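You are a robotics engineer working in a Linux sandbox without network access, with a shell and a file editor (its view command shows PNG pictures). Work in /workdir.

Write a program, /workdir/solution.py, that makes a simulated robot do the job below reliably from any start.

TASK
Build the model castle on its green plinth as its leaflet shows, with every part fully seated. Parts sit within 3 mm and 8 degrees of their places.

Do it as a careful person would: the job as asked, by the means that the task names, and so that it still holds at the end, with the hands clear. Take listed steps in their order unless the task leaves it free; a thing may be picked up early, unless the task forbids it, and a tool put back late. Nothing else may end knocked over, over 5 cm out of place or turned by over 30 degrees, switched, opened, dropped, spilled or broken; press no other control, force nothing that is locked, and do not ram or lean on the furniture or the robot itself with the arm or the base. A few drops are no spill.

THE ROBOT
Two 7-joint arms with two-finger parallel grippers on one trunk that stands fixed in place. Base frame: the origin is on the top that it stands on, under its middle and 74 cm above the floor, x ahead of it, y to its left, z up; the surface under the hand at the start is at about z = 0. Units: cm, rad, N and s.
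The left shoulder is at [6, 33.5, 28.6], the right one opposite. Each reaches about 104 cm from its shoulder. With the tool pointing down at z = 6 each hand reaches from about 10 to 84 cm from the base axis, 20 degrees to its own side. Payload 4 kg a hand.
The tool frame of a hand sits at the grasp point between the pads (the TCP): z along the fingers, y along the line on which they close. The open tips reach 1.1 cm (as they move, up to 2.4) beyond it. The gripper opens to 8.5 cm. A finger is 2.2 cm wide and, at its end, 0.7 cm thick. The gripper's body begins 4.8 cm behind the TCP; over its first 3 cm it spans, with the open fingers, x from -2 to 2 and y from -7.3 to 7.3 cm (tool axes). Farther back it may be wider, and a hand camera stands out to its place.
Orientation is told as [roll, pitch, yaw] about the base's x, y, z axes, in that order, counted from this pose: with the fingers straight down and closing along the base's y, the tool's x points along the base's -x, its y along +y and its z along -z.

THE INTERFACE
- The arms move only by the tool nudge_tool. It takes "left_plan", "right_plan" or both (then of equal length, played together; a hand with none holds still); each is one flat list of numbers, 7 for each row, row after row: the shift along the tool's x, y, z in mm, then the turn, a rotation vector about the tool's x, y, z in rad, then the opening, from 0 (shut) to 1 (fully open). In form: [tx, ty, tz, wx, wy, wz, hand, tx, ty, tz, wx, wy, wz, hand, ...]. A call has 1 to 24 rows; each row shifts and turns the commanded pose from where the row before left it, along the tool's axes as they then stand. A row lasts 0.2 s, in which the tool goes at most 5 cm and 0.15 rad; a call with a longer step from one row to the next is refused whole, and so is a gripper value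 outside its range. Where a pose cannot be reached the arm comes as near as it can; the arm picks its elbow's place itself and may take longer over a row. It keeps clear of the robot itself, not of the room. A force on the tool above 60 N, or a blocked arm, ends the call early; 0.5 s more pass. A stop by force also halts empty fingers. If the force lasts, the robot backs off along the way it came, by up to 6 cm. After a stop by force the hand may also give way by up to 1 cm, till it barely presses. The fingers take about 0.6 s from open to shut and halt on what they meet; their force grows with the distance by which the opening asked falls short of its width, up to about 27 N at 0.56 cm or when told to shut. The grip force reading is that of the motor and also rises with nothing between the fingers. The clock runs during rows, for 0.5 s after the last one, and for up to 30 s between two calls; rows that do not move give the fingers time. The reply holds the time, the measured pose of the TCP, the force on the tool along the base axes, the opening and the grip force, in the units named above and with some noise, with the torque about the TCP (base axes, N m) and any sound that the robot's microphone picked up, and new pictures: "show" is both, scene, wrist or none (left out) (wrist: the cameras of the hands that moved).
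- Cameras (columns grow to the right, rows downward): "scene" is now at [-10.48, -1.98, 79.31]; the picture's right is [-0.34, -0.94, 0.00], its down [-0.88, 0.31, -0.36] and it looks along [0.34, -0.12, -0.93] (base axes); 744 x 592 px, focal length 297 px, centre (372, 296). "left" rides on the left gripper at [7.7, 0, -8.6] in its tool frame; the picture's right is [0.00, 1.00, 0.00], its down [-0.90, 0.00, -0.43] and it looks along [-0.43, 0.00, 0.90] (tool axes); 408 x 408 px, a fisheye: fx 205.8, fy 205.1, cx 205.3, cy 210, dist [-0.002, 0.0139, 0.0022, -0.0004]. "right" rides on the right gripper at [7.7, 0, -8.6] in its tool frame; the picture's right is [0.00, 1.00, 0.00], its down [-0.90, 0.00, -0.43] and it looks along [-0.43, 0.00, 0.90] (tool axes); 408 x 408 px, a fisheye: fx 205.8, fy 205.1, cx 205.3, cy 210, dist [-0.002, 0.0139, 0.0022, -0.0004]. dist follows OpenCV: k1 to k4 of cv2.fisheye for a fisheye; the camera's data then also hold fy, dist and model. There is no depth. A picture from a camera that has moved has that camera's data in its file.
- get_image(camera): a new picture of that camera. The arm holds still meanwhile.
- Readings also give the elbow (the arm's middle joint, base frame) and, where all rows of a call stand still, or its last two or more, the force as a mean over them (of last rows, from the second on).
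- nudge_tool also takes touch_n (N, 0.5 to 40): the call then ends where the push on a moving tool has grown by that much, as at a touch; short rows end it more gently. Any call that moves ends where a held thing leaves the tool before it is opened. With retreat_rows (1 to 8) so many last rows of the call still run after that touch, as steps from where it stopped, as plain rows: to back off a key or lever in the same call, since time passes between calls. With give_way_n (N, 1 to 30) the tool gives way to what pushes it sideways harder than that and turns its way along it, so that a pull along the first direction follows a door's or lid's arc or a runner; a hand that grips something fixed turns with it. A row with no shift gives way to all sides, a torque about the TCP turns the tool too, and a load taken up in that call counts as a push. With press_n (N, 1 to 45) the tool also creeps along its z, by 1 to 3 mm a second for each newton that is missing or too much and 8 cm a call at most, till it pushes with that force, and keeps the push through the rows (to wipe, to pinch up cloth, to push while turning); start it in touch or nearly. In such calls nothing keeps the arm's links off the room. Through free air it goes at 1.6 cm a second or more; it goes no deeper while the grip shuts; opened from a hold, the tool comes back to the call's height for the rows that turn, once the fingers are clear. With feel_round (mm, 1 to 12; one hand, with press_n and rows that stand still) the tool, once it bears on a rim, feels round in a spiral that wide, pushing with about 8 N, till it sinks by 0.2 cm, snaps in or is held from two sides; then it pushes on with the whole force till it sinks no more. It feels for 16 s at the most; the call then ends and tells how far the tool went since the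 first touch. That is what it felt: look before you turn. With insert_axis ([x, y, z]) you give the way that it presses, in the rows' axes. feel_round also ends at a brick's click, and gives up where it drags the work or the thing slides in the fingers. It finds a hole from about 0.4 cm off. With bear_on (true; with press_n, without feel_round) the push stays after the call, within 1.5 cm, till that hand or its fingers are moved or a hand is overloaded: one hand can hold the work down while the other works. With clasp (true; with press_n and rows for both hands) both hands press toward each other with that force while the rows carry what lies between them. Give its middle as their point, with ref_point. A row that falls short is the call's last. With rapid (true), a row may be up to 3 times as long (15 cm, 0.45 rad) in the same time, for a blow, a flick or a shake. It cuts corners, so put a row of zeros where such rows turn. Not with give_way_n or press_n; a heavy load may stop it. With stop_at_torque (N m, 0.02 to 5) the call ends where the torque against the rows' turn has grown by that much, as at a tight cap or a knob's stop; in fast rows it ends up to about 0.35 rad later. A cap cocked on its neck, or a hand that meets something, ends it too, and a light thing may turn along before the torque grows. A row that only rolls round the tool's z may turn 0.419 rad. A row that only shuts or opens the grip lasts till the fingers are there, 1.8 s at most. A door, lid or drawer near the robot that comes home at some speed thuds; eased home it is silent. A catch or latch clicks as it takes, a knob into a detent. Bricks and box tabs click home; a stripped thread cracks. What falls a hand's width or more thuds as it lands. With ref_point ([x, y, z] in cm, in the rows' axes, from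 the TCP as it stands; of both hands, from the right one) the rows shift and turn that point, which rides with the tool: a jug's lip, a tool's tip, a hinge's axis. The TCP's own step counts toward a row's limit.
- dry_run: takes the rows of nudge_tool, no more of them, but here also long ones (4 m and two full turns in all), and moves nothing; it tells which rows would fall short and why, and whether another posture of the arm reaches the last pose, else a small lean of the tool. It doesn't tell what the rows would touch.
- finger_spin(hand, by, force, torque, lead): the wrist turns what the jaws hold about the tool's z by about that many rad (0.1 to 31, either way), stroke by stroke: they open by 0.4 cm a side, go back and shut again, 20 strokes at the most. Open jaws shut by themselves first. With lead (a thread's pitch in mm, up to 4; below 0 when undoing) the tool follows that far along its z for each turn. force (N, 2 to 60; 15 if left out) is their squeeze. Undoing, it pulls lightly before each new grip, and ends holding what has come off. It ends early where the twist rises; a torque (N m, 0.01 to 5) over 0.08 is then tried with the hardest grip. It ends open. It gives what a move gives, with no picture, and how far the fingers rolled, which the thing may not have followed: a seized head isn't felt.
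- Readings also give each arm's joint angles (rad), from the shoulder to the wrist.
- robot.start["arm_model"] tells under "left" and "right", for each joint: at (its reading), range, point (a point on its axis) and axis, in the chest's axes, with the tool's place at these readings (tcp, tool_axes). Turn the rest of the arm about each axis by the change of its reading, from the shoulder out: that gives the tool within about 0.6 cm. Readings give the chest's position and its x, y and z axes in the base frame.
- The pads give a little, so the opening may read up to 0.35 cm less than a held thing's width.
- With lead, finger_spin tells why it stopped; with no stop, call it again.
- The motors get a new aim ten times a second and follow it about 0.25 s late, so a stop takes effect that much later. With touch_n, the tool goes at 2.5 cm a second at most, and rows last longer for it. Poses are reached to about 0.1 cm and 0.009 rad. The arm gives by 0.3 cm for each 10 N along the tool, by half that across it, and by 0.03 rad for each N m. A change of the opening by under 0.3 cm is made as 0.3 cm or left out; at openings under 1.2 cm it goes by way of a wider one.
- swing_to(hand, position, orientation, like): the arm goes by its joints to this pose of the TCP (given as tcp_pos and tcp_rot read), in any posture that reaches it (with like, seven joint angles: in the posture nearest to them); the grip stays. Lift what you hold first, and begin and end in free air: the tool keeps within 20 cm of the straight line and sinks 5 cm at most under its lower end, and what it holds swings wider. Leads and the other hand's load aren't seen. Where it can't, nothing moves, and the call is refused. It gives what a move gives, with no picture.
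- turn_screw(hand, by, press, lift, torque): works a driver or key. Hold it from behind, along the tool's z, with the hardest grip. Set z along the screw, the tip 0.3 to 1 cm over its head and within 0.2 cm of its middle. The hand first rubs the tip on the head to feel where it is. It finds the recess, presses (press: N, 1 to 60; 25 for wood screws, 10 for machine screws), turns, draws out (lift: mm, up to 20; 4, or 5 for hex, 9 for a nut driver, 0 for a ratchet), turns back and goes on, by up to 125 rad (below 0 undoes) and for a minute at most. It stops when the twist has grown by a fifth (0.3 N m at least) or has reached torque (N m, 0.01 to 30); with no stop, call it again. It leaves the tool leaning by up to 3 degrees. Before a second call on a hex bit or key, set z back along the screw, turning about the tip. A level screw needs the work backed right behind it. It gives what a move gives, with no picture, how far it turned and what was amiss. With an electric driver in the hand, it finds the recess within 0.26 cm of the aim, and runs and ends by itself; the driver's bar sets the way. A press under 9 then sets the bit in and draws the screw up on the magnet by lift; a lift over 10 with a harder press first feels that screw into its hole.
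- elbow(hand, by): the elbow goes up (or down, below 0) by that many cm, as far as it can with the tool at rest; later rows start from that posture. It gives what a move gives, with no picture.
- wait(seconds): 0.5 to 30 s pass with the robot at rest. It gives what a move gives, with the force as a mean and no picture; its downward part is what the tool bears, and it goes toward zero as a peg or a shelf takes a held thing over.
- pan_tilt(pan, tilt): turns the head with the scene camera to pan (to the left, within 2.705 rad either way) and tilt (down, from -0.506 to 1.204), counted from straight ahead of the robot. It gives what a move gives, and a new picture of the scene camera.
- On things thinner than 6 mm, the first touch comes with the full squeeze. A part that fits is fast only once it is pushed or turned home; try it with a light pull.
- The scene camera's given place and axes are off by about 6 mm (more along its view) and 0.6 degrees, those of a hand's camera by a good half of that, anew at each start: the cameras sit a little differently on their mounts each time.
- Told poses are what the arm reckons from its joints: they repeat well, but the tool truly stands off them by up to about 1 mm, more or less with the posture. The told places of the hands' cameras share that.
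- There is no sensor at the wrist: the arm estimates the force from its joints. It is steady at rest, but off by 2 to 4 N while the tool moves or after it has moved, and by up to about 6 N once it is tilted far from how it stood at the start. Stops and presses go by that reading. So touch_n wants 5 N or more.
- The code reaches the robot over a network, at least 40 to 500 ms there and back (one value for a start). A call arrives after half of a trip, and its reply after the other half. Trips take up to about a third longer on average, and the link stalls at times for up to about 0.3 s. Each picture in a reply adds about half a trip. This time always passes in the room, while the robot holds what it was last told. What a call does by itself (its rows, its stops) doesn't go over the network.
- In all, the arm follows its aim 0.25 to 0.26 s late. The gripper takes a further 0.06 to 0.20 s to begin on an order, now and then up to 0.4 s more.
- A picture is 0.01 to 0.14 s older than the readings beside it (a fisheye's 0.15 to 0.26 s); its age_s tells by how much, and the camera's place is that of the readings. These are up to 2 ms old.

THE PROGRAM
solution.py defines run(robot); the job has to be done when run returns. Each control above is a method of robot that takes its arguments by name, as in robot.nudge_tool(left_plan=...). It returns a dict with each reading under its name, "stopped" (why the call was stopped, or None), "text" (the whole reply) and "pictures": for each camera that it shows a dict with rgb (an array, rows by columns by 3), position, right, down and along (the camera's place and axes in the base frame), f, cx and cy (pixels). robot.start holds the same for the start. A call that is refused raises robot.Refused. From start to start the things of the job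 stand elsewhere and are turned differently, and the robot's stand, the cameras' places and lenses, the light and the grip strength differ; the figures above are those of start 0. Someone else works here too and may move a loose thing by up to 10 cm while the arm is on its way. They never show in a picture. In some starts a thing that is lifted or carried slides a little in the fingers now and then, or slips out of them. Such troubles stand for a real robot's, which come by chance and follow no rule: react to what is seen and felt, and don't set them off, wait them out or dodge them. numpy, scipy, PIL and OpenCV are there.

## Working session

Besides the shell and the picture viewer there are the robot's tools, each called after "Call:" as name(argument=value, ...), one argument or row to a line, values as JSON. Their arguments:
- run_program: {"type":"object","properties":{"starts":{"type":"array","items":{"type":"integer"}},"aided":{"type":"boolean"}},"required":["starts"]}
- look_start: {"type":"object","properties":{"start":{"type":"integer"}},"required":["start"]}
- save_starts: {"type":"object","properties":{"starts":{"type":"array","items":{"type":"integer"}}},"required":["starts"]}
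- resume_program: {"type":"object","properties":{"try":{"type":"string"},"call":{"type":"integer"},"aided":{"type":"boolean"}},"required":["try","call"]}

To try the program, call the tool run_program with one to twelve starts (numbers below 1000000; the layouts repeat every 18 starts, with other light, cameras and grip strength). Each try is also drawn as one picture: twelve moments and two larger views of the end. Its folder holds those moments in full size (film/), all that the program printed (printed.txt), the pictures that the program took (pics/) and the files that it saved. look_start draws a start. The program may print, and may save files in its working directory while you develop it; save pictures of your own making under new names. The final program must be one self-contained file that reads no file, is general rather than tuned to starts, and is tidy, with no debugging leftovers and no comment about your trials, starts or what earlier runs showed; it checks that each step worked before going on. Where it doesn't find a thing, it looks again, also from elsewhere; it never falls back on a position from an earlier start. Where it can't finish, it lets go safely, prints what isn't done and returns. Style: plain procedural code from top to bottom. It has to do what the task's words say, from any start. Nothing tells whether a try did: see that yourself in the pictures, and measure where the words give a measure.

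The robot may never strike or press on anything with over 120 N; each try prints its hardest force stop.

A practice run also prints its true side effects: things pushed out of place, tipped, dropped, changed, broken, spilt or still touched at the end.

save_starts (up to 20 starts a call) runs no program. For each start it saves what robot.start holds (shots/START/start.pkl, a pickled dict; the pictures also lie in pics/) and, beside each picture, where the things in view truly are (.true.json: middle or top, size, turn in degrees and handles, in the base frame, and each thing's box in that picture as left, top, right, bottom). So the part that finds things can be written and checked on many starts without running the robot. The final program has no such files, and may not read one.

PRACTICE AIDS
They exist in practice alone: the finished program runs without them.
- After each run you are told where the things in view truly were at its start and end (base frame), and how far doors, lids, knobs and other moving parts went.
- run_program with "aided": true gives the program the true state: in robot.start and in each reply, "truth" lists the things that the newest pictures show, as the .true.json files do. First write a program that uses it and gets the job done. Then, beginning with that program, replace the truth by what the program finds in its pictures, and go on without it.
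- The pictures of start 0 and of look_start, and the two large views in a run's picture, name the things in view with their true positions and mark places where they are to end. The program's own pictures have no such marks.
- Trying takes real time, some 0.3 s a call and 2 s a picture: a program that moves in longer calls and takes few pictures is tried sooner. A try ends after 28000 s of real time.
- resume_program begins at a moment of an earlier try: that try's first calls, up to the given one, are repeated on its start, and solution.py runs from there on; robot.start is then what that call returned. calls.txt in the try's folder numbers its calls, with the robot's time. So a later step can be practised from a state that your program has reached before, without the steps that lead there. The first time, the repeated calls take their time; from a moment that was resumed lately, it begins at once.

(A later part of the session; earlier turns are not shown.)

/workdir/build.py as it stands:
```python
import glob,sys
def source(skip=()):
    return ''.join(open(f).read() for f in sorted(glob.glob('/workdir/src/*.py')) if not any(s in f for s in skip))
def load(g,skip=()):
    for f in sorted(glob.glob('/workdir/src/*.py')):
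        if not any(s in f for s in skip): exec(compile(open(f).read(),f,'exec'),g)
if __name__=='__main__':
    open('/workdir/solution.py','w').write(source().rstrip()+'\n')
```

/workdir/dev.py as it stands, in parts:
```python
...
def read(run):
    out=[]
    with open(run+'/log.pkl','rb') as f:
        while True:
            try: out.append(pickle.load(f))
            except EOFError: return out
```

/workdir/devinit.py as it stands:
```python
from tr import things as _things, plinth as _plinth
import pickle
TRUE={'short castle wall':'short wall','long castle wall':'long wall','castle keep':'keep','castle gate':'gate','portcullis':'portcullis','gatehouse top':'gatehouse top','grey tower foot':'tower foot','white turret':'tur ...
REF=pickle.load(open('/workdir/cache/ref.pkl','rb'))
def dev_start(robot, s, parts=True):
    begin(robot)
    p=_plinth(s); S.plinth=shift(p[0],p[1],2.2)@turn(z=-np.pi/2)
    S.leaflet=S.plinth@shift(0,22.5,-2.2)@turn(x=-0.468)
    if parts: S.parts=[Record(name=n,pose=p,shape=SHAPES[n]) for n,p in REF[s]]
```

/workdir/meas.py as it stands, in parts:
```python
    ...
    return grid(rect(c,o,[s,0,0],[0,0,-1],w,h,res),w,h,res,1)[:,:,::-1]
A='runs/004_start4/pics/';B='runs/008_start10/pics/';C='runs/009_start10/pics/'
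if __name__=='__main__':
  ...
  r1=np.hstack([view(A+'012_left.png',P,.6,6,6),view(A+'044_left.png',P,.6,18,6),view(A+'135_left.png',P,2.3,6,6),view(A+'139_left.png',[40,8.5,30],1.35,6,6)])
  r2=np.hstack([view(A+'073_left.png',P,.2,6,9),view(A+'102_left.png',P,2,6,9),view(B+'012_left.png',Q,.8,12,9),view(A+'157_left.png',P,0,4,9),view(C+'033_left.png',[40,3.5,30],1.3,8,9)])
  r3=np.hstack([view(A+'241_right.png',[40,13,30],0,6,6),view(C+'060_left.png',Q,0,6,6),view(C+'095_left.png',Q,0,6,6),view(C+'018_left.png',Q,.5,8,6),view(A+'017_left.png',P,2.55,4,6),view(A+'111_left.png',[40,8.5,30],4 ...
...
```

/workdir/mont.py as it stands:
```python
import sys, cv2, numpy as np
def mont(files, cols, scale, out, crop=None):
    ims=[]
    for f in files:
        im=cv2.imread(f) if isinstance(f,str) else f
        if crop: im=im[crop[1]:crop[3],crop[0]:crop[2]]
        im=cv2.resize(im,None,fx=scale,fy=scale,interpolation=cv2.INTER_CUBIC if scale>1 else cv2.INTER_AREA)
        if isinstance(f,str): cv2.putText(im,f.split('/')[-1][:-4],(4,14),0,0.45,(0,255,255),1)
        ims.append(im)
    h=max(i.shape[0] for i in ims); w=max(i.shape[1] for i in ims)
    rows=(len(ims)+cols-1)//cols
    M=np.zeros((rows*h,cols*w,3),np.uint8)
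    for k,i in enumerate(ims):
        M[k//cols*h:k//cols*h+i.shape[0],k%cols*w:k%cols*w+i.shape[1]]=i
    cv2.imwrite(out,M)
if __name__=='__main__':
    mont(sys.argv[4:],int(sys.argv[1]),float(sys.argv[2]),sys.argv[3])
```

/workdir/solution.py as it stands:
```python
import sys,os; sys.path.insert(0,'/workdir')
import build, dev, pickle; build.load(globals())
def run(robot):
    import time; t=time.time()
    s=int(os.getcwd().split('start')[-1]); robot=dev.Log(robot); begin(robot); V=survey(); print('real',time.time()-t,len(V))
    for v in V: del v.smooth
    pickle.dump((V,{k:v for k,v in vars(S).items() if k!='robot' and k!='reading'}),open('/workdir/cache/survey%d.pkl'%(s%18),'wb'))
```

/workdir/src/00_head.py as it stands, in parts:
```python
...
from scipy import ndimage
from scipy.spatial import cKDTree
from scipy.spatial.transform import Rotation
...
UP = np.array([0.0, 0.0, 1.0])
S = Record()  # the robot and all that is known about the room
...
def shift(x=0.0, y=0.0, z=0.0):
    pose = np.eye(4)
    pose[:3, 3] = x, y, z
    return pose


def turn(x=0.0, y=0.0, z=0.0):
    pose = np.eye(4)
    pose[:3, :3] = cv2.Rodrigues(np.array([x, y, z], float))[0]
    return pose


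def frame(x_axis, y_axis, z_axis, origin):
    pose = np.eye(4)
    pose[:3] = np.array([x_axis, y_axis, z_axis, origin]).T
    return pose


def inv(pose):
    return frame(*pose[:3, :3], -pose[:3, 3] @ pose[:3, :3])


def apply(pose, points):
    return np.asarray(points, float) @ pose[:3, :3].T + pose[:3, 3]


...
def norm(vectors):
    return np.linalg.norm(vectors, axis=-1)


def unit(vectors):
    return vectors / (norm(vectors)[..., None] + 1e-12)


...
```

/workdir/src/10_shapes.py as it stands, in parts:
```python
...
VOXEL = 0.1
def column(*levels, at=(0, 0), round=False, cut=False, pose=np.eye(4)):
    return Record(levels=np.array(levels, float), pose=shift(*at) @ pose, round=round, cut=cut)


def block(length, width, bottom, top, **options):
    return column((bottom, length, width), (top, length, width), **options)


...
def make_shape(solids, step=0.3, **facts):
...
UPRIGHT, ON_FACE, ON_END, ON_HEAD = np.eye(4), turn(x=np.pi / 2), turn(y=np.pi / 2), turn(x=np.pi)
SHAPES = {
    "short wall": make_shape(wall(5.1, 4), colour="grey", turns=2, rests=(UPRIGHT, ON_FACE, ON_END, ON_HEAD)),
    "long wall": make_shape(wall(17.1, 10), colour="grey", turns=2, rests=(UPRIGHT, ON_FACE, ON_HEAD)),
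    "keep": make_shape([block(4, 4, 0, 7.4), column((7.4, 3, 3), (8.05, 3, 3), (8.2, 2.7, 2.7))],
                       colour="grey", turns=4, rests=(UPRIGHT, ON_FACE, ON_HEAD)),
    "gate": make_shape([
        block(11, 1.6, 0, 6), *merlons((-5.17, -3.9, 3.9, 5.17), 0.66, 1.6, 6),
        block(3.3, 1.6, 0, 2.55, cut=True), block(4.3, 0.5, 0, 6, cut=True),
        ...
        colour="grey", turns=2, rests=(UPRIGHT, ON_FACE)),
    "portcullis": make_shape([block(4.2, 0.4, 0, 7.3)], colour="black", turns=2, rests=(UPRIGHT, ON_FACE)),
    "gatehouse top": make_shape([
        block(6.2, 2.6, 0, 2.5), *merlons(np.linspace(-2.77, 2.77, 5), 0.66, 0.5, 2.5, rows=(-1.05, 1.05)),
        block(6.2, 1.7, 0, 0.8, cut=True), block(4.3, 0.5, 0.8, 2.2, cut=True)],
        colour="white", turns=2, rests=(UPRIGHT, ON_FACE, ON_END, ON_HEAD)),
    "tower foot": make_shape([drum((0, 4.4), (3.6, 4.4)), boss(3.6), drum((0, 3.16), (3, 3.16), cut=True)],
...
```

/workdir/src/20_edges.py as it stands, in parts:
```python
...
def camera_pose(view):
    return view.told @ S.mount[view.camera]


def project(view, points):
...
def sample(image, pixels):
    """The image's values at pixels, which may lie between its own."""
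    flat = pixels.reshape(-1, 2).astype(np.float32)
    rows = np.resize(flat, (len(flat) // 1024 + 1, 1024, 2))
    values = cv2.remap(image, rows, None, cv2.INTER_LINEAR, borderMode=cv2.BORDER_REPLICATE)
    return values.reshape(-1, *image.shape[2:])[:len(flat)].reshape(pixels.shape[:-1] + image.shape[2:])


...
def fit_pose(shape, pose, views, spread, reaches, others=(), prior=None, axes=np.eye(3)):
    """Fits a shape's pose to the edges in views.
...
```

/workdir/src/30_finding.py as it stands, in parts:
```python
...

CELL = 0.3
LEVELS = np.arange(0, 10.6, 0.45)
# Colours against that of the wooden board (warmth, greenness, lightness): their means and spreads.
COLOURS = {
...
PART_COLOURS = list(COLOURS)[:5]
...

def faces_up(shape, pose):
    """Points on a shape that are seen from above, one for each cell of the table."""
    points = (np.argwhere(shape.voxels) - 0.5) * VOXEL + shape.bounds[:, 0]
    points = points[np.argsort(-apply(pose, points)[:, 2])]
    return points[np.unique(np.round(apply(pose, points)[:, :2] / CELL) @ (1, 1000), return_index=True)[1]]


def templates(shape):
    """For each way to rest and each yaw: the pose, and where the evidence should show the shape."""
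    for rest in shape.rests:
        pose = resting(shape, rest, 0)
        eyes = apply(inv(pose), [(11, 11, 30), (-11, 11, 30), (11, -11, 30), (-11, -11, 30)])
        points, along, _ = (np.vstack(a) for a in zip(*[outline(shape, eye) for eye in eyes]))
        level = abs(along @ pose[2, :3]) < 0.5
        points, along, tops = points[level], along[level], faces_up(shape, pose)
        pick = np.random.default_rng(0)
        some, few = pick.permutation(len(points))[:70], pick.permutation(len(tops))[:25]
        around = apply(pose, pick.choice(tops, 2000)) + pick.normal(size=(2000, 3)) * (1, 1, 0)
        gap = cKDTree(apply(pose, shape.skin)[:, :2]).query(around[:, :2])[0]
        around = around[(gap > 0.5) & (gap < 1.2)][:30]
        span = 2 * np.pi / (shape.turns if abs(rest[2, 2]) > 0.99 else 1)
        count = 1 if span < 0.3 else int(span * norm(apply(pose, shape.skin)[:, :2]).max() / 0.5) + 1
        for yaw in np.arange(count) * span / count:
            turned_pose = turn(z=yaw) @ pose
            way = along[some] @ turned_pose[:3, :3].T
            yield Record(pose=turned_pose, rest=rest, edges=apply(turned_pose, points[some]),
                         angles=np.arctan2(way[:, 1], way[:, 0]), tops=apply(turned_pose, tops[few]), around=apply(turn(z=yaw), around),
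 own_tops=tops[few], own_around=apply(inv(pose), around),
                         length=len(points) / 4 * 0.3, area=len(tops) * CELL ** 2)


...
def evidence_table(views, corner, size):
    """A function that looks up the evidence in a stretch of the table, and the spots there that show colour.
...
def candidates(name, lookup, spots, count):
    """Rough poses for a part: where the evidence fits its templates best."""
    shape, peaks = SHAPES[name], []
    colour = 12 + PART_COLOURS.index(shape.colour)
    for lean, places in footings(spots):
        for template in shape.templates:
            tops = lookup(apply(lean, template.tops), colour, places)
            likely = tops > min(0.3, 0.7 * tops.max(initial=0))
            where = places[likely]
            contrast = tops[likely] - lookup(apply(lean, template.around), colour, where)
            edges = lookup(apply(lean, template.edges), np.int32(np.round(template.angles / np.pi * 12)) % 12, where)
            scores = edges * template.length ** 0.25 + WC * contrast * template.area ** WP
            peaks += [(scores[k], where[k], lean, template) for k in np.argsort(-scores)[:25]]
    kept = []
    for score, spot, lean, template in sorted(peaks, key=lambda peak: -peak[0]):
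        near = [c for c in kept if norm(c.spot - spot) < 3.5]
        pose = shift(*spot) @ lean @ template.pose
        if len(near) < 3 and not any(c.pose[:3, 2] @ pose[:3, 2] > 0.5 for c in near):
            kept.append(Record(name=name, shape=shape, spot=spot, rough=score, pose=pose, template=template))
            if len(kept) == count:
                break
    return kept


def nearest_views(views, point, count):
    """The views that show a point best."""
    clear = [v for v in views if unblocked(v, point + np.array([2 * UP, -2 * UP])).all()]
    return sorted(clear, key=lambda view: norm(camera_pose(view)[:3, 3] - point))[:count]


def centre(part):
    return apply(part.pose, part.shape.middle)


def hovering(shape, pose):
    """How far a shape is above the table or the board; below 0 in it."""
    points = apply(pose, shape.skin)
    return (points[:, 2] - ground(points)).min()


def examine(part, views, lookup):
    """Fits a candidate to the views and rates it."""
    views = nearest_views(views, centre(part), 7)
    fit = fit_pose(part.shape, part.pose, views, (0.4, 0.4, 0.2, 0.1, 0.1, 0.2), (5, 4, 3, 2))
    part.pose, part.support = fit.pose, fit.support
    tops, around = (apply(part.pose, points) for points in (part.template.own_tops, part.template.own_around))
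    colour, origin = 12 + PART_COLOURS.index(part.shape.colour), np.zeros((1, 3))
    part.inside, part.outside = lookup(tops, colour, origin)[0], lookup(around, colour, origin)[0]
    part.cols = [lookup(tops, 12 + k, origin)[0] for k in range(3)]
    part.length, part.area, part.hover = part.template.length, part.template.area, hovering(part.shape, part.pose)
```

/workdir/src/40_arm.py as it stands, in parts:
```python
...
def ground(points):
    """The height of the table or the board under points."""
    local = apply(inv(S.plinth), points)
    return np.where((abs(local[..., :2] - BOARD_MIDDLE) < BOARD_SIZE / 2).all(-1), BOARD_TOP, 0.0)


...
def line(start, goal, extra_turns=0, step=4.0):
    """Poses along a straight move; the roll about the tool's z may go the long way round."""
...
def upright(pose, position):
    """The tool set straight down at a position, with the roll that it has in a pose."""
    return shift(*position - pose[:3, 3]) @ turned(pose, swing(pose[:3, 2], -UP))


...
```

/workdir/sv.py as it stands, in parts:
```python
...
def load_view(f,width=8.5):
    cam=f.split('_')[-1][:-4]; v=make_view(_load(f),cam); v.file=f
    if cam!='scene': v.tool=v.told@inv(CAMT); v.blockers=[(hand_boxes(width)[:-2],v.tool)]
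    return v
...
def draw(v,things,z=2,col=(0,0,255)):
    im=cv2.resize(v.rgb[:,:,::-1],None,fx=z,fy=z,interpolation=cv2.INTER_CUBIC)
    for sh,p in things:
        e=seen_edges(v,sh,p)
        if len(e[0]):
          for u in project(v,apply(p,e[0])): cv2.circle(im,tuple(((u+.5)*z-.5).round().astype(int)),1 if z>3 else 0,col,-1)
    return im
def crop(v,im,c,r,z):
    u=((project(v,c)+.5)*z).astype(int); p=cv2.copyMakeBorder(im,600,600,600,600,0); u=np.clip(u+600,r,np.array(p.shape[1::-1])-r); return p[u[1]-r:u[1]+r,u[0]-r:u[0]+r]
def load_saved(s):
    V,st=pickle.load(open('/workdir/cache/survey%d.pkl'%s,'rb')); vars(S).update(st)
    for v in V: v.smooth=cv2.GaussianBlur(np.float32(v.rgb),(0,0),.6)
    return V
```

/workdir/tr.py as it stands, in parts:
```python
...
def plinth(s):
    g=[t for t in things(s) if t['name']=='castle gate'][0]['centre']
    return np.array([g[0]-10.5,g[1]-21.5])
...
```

View /workdir/v/a.png

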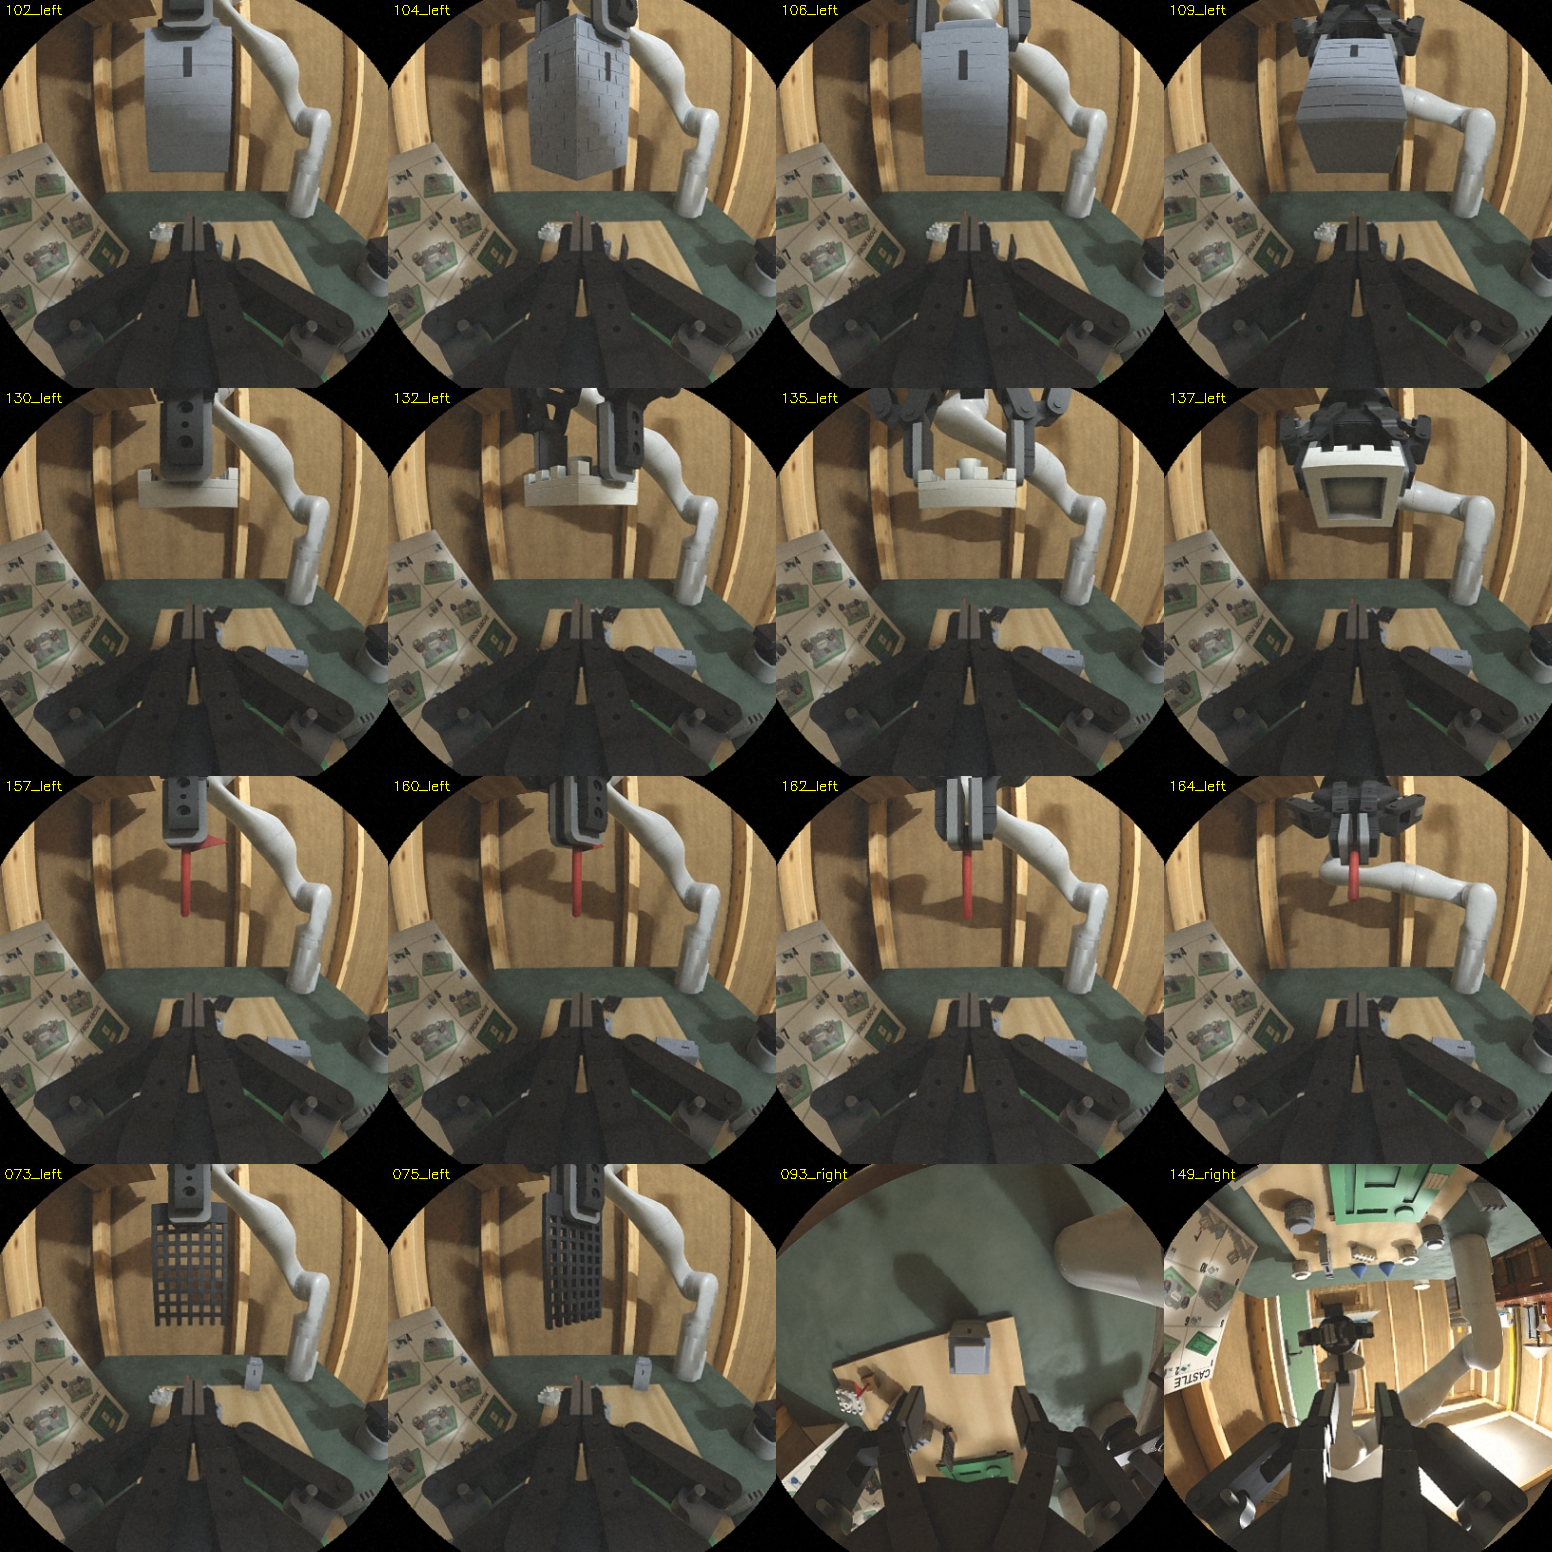

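```bash
cd /workdir && ls runs/004_start4 && cat > t2.py <<'E'
import build,time,sys; build.load(globals()); exec(open('sv.py').read())
from mont import mont
V=load_saved(3); ims=[]
def face(v,pose,y,xr,zr,k=50):
    g=np.stack(np.meshgrid(np.arange(*xr,1/k),y,np.arange(*zr,1/k)[::-1],indexing='ij'),-1)[:,0].transpose(1,0,2)
    return sample(np.float32(v.rgb),project(v,apply(pose,g)))[:,:,::-1]
def grid(im,xr,zr,k=50):
    im=np.uint8(np.clip(im,0,255)).copy()
    for x in range(int(np.ceil(xr[0])),int(xr[1])+1): cv2.line(im,(int((x-xr[0])*k),0),(int((x-xr[0])*k),14),(0,0,255)); cv2.putText(im,str(x),(int((x-xr[0])*k),26),0,.4,(0,0,255))
    for z in range(int(np.ceil(zr[0])),int(zr[1])+1): cv2.line(im,(0,int((zr[1]-z)*k)),(14,int((zr[1]-z)*k)),(0,0,255)); cv2.putText(im,str(z),(16,int((zr[1]-z)*k)),0,.4,(0,0,255))
    return im
S.mount={c:np.eye(4) for c in S.mount}
P='runs/004_start4/pics/'
for n,fs,y in (('keep',['102_left','106_left'],2),('portcullis',['073_left'],.2)):
  for f in fs:
    v=load_view(P+f+'.png',0); sh=SHAPES[n]; c=camera_pose(v); best=None
    for d in np.arange(8,14,.7):
      for up in (2,3,4,5):
        mid=apply(c,(0,-up*d/10,d)); t=unit((c[:3,3]-mid)*(1,1,0)); p0=frame(np.cross(t,UP),t,UP,mid)@shift(*-sh.middle)
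        r=fit_pose(sh,p0,[v],(1,1,1,.02,.02,.1),(14,14,8,8,4,3,2))
        if best is None or r.support>best.support: best=r
    print(n,best.support); ims.append(grid(face(v,best.pose,y,(-3,3),(-.5,8.5))*1.5,(-3,3),(-.5,8.5))); ims.append(draw(v,[(sh,best.pose)],2)[:450,250:550])
mont(ims,6,1,'v/a.png')
E
python3 t2.py
```

```text
calls.txt
film
film.png
pics
printed.txt
solution.py
keep 0.6052826018006388
keep 0.5383711008957673
portcullis 0.6657241395372085
```

View /workdir/v/a.png

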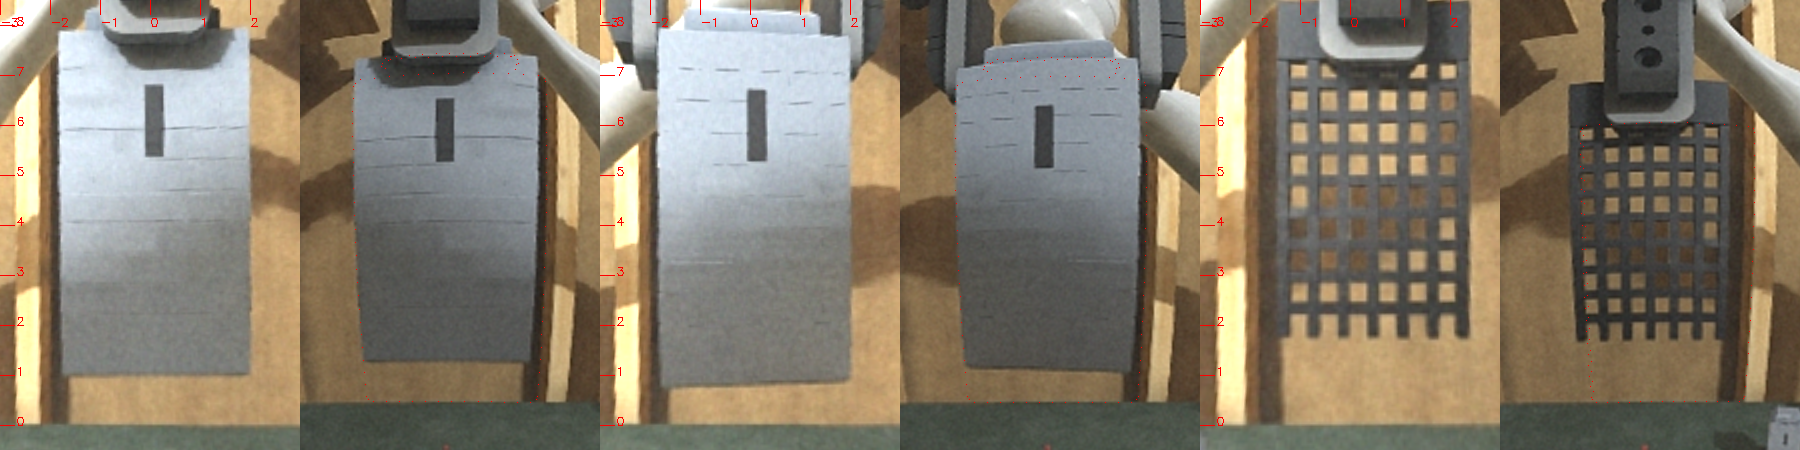

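```bash
cd /workdir && python3 - <<'E'
s=open('src/10_shapes.py').read()
s=s.replace('''    "keep": make_shape([block(4, 4, 0, 7.4), column((7.4, 3, 3), (8.05, 3, 3), (8.2, 2.7, 2.7))],
                       colour''','''    "keep": make_shape([
        block(4, 4, 0, 7.4), column((7.4, 3, 3), (8.05, 3, 3), (8.2, 2.7, 2.7)),
        *[block(0.4, 0.1, 4.65, 6.15, cut=True, pose=turn(z=k * np.pi / 2) @ shift(y=1.95)) for k in range(4)]],
        colour''')
open('src/10_shapes.py','w').write(s)
s=open('src/00_head.py').read()
s=s.replace("from scipy.spatial import cKDTree","from scipy.optimize import LinearConstraint, milp\nfrom scipy.spatial import cKDTree")
open('src/00_head.py','w').write(s)
s=open('src/30_finding.py').read()
s=s.replace("WC * contrast * template.area ** WP","1.2 * contrast * template.area ** 0.1")
a=s.index('def examine(')
s=s[:a]+'''def examine(part, views, lookup):
    """Fits a candidate to the views and rates it by its edges, its colour and its footing."""
    fit = fit_pose(part.shape, part.pose, nearest_views(views, centre(part), 7), (0.4, 0.4, 0.2, 0.1, 0.1, 0.2),
                   (5, 4, 3, 2))
    moved, colour = fit.pose @ inv(part.template.pose), 12 + PART_COLOURS.index(part.shape.colour)
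    inside, outside = (lookup(apply(moved, points), colour, np.zeros((1, 3)))[0]
                       for points in (part.template.tops, part.template.around))
    part.pose, part.support = fit.pose, fit.support
    part.rating = fit.support + 0.35 * (inside - outside) - 0.3 * max(abs(hovering(part.shape, fit.pose)) - 0.25, 0)
    return part


def covers(part, points, margin):
    """Which points lie over or under a part, or within a margin of that."""
    return cKDTree(apply(part.pose, part.shape.skin)[:, :2]).query(points[:, :2])[0] < margin


def choose(pool, wanted):
    """The best rated candidates that don't overlap, as many of each name as are wanted at most."""
    rows = [[c.name == name for c in pool] for name in wanted]
    limits = list(wanted.values())
    for k, a in enumerate(pool):
        for b in pool[:k]:
            if norm(centre(a) - centre(b)) < 15 and max(covers(p, apply(q.pose, q.shape.skin[::7]), 0.25).mean()
                                                        for p, q in ((a, b), (b, a))) > 0.25:
                rows.append([c is a or c is b for c in pool])
                limits.append(1)
    gains = [(c.rating - 0.3) * c.template.length ** 0.3 for c in pool]
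    best = milp(-np.array(gains), constraints=LinearConstraint(np.array(rows, float), ub=limits),
                integrality=1, bounds=(0, 1)).x
    return [c for c, chosen in zip(pool, best) if chosen > 0.5]


def polish(part, views, others=()):
    """Tries the part's pose a little shifted, leaned and turned over, and keeps what the views support best."""
    views, middle = nearest_views(views, centre(part), 7), centre(part)
    about = shift(*part.shape.middle)
    starts = [part.pose @ about @ flip @ inv(about) for flip in (np.eye(4), turn(x=np.pi), turn(y=np.pi))]
    starts += [shift(*middle + 0.3 * step[:3]) @ turn(*0.12 * step[3:]) @ shift(*-middle) @ part.pose
               for step in np.random.default_rng(0).normal(size=(5, 6))]
    fits = [fit_pose(part.shape, shift(z=-hovering(part.shape, start)) @ start, views, (0.4, 0.4, 0.2, 0.15, 0.15, 0.2),
                     (5, 4, 3, 2, 2, 2), others) for start in starts]
    best = max(fits, key=lambda fit: fit.support - 0.3 * max(abs(hovering(part.shape, fit.pose)) - 0.2, 0))
    part.pose, part.support = best.pose, best.support


def find_parts(wanted, views, corner, size, known=()):
    """The parts in a stretch of the table, apart from the known ones; wanted tells how many of each name."""
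    lookup, spots = evidence_table(views, corner, size)
    for part in known:
        spots = spots[~covers(part, spots, 0.8)]
    pool, chosen = [], []
    for _ in range(2):
        for name, count in wanted.items():
            free = spots
            for part in chosen:
                if part.rating > GOOD_RATING:
                    free = free[~covers(part, free, 1.0)]
            if sum(part.name == name and part.rating > GOOD_RATING for part in chosen) < count:
                pool += [examine(c, views, lookup) for c in candidates(name, lookup, free, 3 + 3 * count)]
        pool = [c for c in pool if c.rating > 0.3]
        chosen = choose(pool, wanted) if pool else []
    for part in chosen:
        polish(part, views)
    return chosen
'''
s=s.replace("\n own_tops=tops[few], own_around=apply(inv(pose), around),","")
s=s.replace("CELL = 0.3\n","CELL = 0.3\nGOOD_RATING = 0.55\n")
open('src/30_finding.py','w').write(s)
E
cat > t1.py <<'E'
import build,time,sys; build.load(globals()); exec(open('sv.py').read())
from collections import Counter
for sh in SHAPES.values(): sh.templates=list(templates(sh))
def dist(sh,p,q):
    k=np.arange(sh.turns)*2*np.pi/sh.turns; C=sh.bounds[[0,1,2],CORNERS]
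    return min(norm(apply(p@turn(z=a),C)-apply(q,C)).mean() for a in k)
for s in map(int,sys.argv[1:]):
    V=load_saved(s); t=time.time()
    C=find_parts(Counter(n for n,p in REF[s]),V,S.plinth[:2,3]-(32,56),(66,112)); out=[]
    for c in C:
        d=min(dist(c.shape,c.pose,p) for n,p in REF[s] if n==c.name)
        if d>.3 or c.rating<.55: out.append('%s d%.1f r%.2f s%.2f'%(c.name,d,c.rating,c.support))
    pickle.dump([(c.name,c.pose) for c in C],open('cache/found%d.pkl'%s,'wb'))
    print(s,round(time.time()-t),len(C),'; '.join(out),flush=True)
E
export OMP_NUM_THREADS=1 OPENBLAS_NUM_THREADS=1; python3 t1.py 0 1 2 3 4 > o1 2>&1 & python3 t1.py 5 6 7 8 > o2 2>&1; wait; cat o1 o2 | cut -c1-400
```

```text
0 33 15 portcullis d20.3 r0.45 s0.45; tower foot d0.3 r0.61 s0.43; battlement d0.2 r0.50 s0.33
1 33 15 portcullis d0.2 r0.50 s0.37
2 33 15 gatehouse top d0.1 r0.54 s0.43; tower foot d0.4 r0.73 s0.54; roof d0.4 r0.88 s0.60; roof d0.4 r0.85 s0.61; battlement d4.8 r0.44 s0.32
3 32 15 portcullis d7.3 r0.48 s0.38; turret d0.3 r0.71 s0.54; turret d0.4 r0.68 s0.47; roof d0.3 r0.82 s0.55; keep d0.9 r0.70 s0.50; battlement d0.1 r0.47 s0.39
4 30 15 portcullis d0.1 r0.53 s0.43; turret d0.4 r0.76 s0.53; roof d0.4 r0.86 s0.61; roof d0.4 r0.86 s0.60
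5 33 15 portcullis d0.1 r0.53 s0.41; turret d0.4 r0.72 s0.48; turret d0.4 r0.77 s0.55; roof d0.5 r0.86 s0.62; roof d0.3 r0.84 s0.61; battlement d1.1 r0.42 s0.33
6 35 15 tower foot d0.3 r0.69 s0.51
7 32 15 portcullis d0.1 r0.50 s0.39; tower foot d0.4 r0.70 s0.50; tower foot d0.3 r0.64 s0.51; battlement d0.2 r0.49 s0.41
8 31 15 portcullis d0.1 r0.51 s0.40; turret d0.4 r0.56 s0.48; roof d0.3 r0.87 s0.62
```

```bash
cd /workdir && cat > t2.py <<'E'
import build,time,sys; build.load(globals()); exec(open('sv.py').read())
from mont import mont
ims=[]
for s,n in ((0,'portcullis'),(3,'portcullis'),(2,'battlement'),(5,'battlement')):
    V=load_saved(s); F=[p for m,p in pickle.load(open('cache/found%d.pkl'%s,'rb')) if m==n][0]; T=[p for m,p in REF[s] if m==n][0]; sh=SHAPES[n]
    for p in (F,T):
        c=apply(p,sh.middle)
        for v in nearest_views(V,c,4): ims.append(crop(v,draw(v,[(sh,p)],3),c,100,3))
mont(ims,8,1,'v/a.png')
E
python3 t2.py
```

```text
(no output)
```

View /workdir/v/a.png

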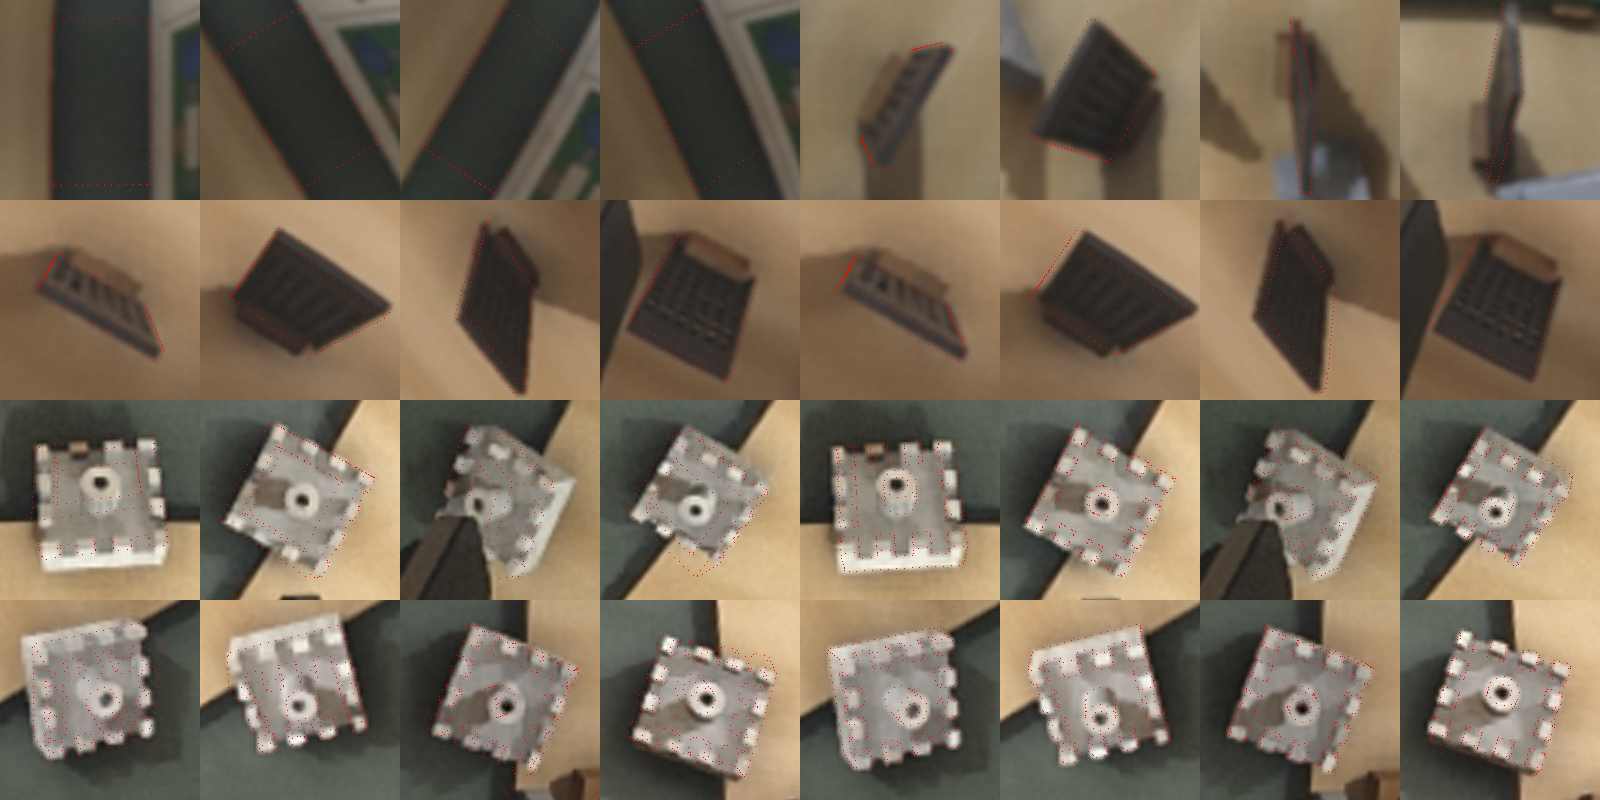

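```bash
cd /workdir && python3 - <<'E'
s=open('src/10_shapes.py').read()
s=s.replace('''    "portcullis": make_shape([block(4.2, 0.4, 0, 7.3)], colour''','''    "portcullis": make_shape([
        block(4.2, 0.4, 0, 7.3),
        *[block(0.35, 0.6, z, z + 0.39, at=(x, 0), cut=True)
          for x in np.arange(-2.5, 3) * 0.65 for z in np.arange(1, 9, 3) * 0.667 + 0.09]],
        colour''')
open('src/10_shapes.py','w').write(s)
s=open('src/00_head.py').read()
s=s.replace("LinearConstraint, milp","LinearConstraint, linprog, milp")
open('src/00_head.py','w').write(s)
s=open('src/30_finding.py').read()
s=s.replace('''def examine(''','''def settled(shape, pose):
    """The pose near this one in which a shape rests on the table, the board or both."""
    for _ in range(2):
        points = apply(pose, shape.skin)
        pivot, gaps = np.array([*apply(pose, shape.middle)[:2], points[:, 2].max()]), points[:, 2] - ground(points)
        x, y = (points - pivot)[gaps < gaps.min() + 1.2, :2].T
        lift, *lean = linprog([1, 0, 0], -np.c_[np.ones(len(x)), y, -x], gaps[gaps < gaps.min() + 1.2],
                              bounds=[(None, None), (-0.25, 0.25), (-0.25, 0.25)]).x
        pose = shift(*pivot + lift * UP) @ turn(*lean) @ shift(*-pivot) @ pose
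    return pose


def oddness(shape, pose):
    """How much speaks against a pose: not touching the ground, or not being upright."""
    return 0.3 * max(abs(hovering(shape, pose)) - 0.25, 0) + 0.03 * (1 - pose[2, 2])


def examine(''')
s=s.replace(" - 0.3 * max(abs(hovering(part.shape, fit.pose)) - 0.25, 0)\n"," - oddness(part.shape, fit.pose)\n")
s=s.replace("fit.support - 0.3 * max(abs(hovering(part.shape, fit.pose)) - 0.2, 0))","fit.support - oddness(part.shape, fit.pose))")
a=s.index("    starts += [shift(*middle + 0.3"); b=s.index("    best = max(fits")
s=s[:a]+'''    if part.support < 0.45:
        starts += [shift(*middle + (0.3 * x, 0.3 * y, 0)) @ turn(z=0.1 * yaw) @ shift(*-middle) @ part.pose
                   for x, y, yaw in np.random.default_rng(0).normal(size=(8, 3))]
    fits = [fit_pose(part.shape, start, views, (0.4, 0.4, 0.15, 0.05, 0.05, 0.2), (5, 4, 3, 2, 2, 2), others)
            for start in [part.pose, *[settled(part.shape, start) for start in starts]]]
'''+s[b:]
open('src/30_finding.py','w').write(s)
E
sed -i 's/k=np.arange(sh.turns)\*2\*np.pi\/sh.turns; C/N=sh.turns*(5 if sh.turns>4 else 1); k=np.arange(N)*2*np.pi\/N; C/' t1.py
export OMP_NUM_THREADS=1 OPENBLAS_NUM_THREADS=1; python3 t1.py 0 1 2 3 4 > o1 2>&1 & python3 t1.py 5 6 7 8 > o2 2>&1; wait; cat o1 o2 | cut -c1-400
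```

```text
0 31 14 flag d1.7 r0.58 s0.22; battlement d0.2 r0.50 s0.33
1 32 14 turret d6.4 r0.57 s0.38
2 36 15 gatehouse top d2.9 r0.50 s0.32; roof d0.4 r0.88 s0.60; portcullis d0.1 r0.54 s0.41; battlement d0.8 r0.39 s0.29
3 32 14 keep d0.9 r0.67 s0.50; battlement d0.1 r0.46 s0.39
4 29 14 
5 28 15 roof d0.3 r0.83 s0.61; battlement d1.4 r0.37 s0.29; portcullis d0.1 r0.52 s0.40
6 33 14 turret d0.1 r0.54 s0.46
7 34 14 turret d0.0 r0.53 s0.47; battlement d0.2 r0.49 s0.41
8 30 14 turret d0.1 r0.50 s0.48
```

```bash
cd /workdir && python3 - <<'E'
s=open('src/10_shapes.py').read()
a=s.index('    "portcullis": make'); b=s.index('    "gatehouse top"')
s=s[:a]+'''    "portcullis": make_shape([
        block(4.2, 0.4, 0, 7.3), *[block(0.35, 0.4, 0, 0.5, at=(x, 0), cut=True) for x in np.arange(-2.5, 3) * 0.65]],
        colour="black", turns=2, rests=(UPRIGHT, ON_FACE)),
'''+s[b:]
open('src/10_shapes.py','w').write(s)
s=open('src/30_finding.py').read()
a=s.index('def faces_up'); b=s.index('def templates')
s=s[:a]+'''def faces_up(shape, pose):
    """Points just under the faces of a shape that are seen from above, one for each cell of the table."""
    points = (np.argwhere(shape.voxels) - 0.5) * VOXEL + shape.bounds[:, 0]
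    points = points[np.argsort(-apply(pose, points)[:, 2])]
    points = points[np.unique(np.round(apply(pose, points)[:, :2] / CELL) @ (1, 1000), return_index=True)[1]]
    deeper = points - 0.7 * pose[2, :3]
    return np.where(inside(shape.solids, deeper)[:, None], deeper, points)


'''+s[b:]
s=s.replace("+ 0.03 * (1 - pose[2, 2])","+ 0.03 * (pose[2, 2] < 0.7)")
open('src/30_finding.py','w').write(s)
E
cat > t2.py <<'E'
import build,time,sys; build.load(globals()); exec(open('sv.py').read())
def dist(sh,p,q):
    k=np.arange(sh.turns)*2*np.pi/sh.turns; C=sh.bounds[[0,1,2],CORNERS]
    return min(norm(apply(p@turn(z=a),C)-apply(q,C)).mean() for a in k)
for s,n in ((2,'battlement'),(5,'battlement'),(0,'battlement'),(1,'turret')):
    V=load_saved(s); sh=SHAPES[n]; sh.templates=list(templates(sh)); T=[p for m,p in REF[s] if m==n][0]; c=apply(T,sh.middle)
    lk,sp=evidence_table(V,c[:2]-6,(12,12)); f=fit_pose(sh,T,nearest_views(V,c,7),(.4,.4,.2,.1,.1,.2),(3,2,2,2)); print(s,n,'true',round(f.support,2),f.pose[:3,2],'settle',settled(sh,f.pose)[:3,2],round(hovering(sh,f.pose),2))
    for k in candidates(n,lk,sp,4):
        d=dist(sh,k.pose,f.pose); up=k.pose[:3,2].copy(); examine(k,V,lk); print('   rough %.2f d %.2f up %s -> d %.2f sup %.2f rat %.2f'%(k.rough,d,up,dist(sh,k.pose,f.pose),k.support,k.rating))
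E
python3 t2.py
```

```text
2 battlement true 0.42 [-0.02 -0.33  0.94] settle [ 0.01 -0.32  0.95] 0.07
   rough 1.46 d 4.67 up [ 0.   -0.38 -0.92] -> d 4.65 sup 0.34 rat 0.28
   rough 1.10 d 4.85 up [-0.    0.62 -0.78] -> d 4.85 sup 0.33 rat 0.44
   rough 1.10 d 1.07 up [0. 0. 1.] -> d 0.86 sup 0.30 rat 0.31
5 battlement true 0.42 [ 0.01 -0.25  0.97] settle [-0.   -0.24  0.97] 0.12
   rough 1.51 d 4.80 up [-0.37  0.11 -0.92] -> d 4.82 sup 0.30 rat 0.27
   rough 1.30 d 0.26 up [-0.   -0.28  0.96] -> d 0.01 sup 0.42 rat 0.61
   rough 0.77 d 3.39 up [-0.36 -0.93  0.  ] -> d 3.43 sup 0.26 rat 0.13
0 battlement true 0.33 [ 0.04 -0.22  0.98] settle [-0.   -0.23  0.97] -0.07
   rough 1.50 d 4.72 up [ 0.11 -0.37 -0.92] -> d 4.71 sup 0.26 rat 0.24
   rough 1.21 d 4.83 up [-0.16  0.59 -0.79] -> d 4.82 sup 0.23 rat 0.35
   rough 1.10 d 0.39 up [ 0.   -0.28  0.96] -> d 0.04 sup 0.33 rat 0.50
1 turret true 0.46 [-0.18 -0.02  0.98] settle [-0. -0.  1.] 0.12
   rough 2.61 d 0.43 up [-0.28 -0.    0.96] -> d 0.21 sup 0.46 rat 0.65
   rough 1.85 d 4.88 up [0.89 0.45 0.  ] -> d 4.78 sup 0.20 rat 0.37
   rough 1.81 d 4.82 up [ 0.71 -0.71  0.  ] -> d 4.79 sup 0.22 rat 0.37
```

```bash
cd /workdir && python3 - <<'E'
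s=open('src/30_finding.py').read()
a=s.index('def examine('); b=s.index('def covers')
s=s[:a]+'''def best_fit(part, starts, views, others=()):
    """Fits a part from several poses, as they are and as they would settle, and keeps the best."""
    at_rest = [settled(part.shape, start) for start in starts]
    starts = at_rest + [a for a, b in zip(starts, at_rest) if norm(a[:3, 2] - b[:3, 2]) > 0.08]
    fits = [fit_pose(part.shape, start, views, (0.4, 0.4, 0.15, 0.06, 0.06, 0.2), (5, 4, 3, 2), others) for start in starts]
    best = max(fits, key=lambda fit: fit.support - oddness(part.shape, fit.pose))
    part.pose, part.support = best.pose, best.support


def examine(part, views, lookup):
    """Fits a candidate to the views and rates it by its edges, its colour and its footing."""
    best_fit(part, [part.pose], nearest_views(views, centre(part), 7))
    moved, colour = part.pose @ inv(part.template.pose), 12 + PART_COLOURS.index(part.shape.colour)
    within, around = (lookup(apply(moved, points), colour, np.zeros((1, 3)))[0]
                      for points in (part.template.tops, part.template.around))
    part.rating = part.support + 0.35 * (within - around) - oddness(part.shape, part.pose)
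    return part


'''+s[b:]
a=s.index('def polish('); b=s.index('def find_parts')
s=s[:a]+'''def polish(part, views, others=()):
    """Tries the part turned over, and a little shifted and turned, and keeps what the views support best."""
    views, middle = nearest_views(views, centre(part), 7), centre(part)
    about = shift(*part.shape.middle)
    best_fit(part, [part.pose @ about @ flip @ inv(about) for flip in (UPRIGHT, ON_HEAD, turn(y=np.pi))], views, others)
    if part.support < 0.42:
        nudges = np.vstack([np.zeros(3), np.random.default_rng(0).normal(size=(8, 3)) * (0.3, 0.3, 0.1)])
        best_fit(part, [shift(*middle + (x, y, 0)) @ turn(z=yaw) @ shift(*-middle) @ part.pose for x, y, yaw in nudges],
                 views, others)


'''+s[b:]
s=s.replace("if len(near) < 3 and not any(c.pose[:3, 2] @ pose[:3, 2] > 0.5 for c in near):","if len(near) < 4 and not any(c.pose[:3, 2] @ pose[:3, 2] > (0.97 if pose[2, 2] > 0.9 else 0.4) for c in near):")
s=s.replace("3 + 3 * count","4 + 3 * count")
open('src/30_finding.py','w').write(s)
E
export OMP_NUM_THREADS=1 OPENBLAS_NUM_THREADS=1; python3 t1.py 0 1 2 3 4 > o1 2>&1 & python3 t1.py 5 6 7 8 > o2 2>&1; wait; cat o1 o2 | cut -c1-400
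```

```text
0 32 15 portcullis d0.2 r0.43 s0.31; battlement d0.2 r0.50 s0.33; flag d1.7 r0.58 s0.22
1 31 15 portcullis d0.2 r0.50 s0.32
2 33 15 roof d0.4 r0.90 s0.60; battlement d0.6 r0.44 s0.33; flag d3.0 r0.62 s0.30
3 31 15 portcullis d0.3 r0.50 s0.33; keep d0.9 r0.65 s0.50; battlement d0.1 r0.44 s0.39
4 30 15 portcullis d0.1 r0.54 s0.37
5 32 15 portcullis d0.1 r0.51 s0.35; roof d0.3 r0.87 s0.61
6 33 15 turret d0.1 r0.53 s0.46
7 33 15 portcullis d0.1 r0.50 s0.34; turret d0.0 r0.52 s0.47; flag d0.3 r0.65 s0.32; battlement d0.2 r0.48 s0.41
8 29 15 portcullis d0.1 r0.50 s0.34; turret d0.1 r0.49 s0.48
```

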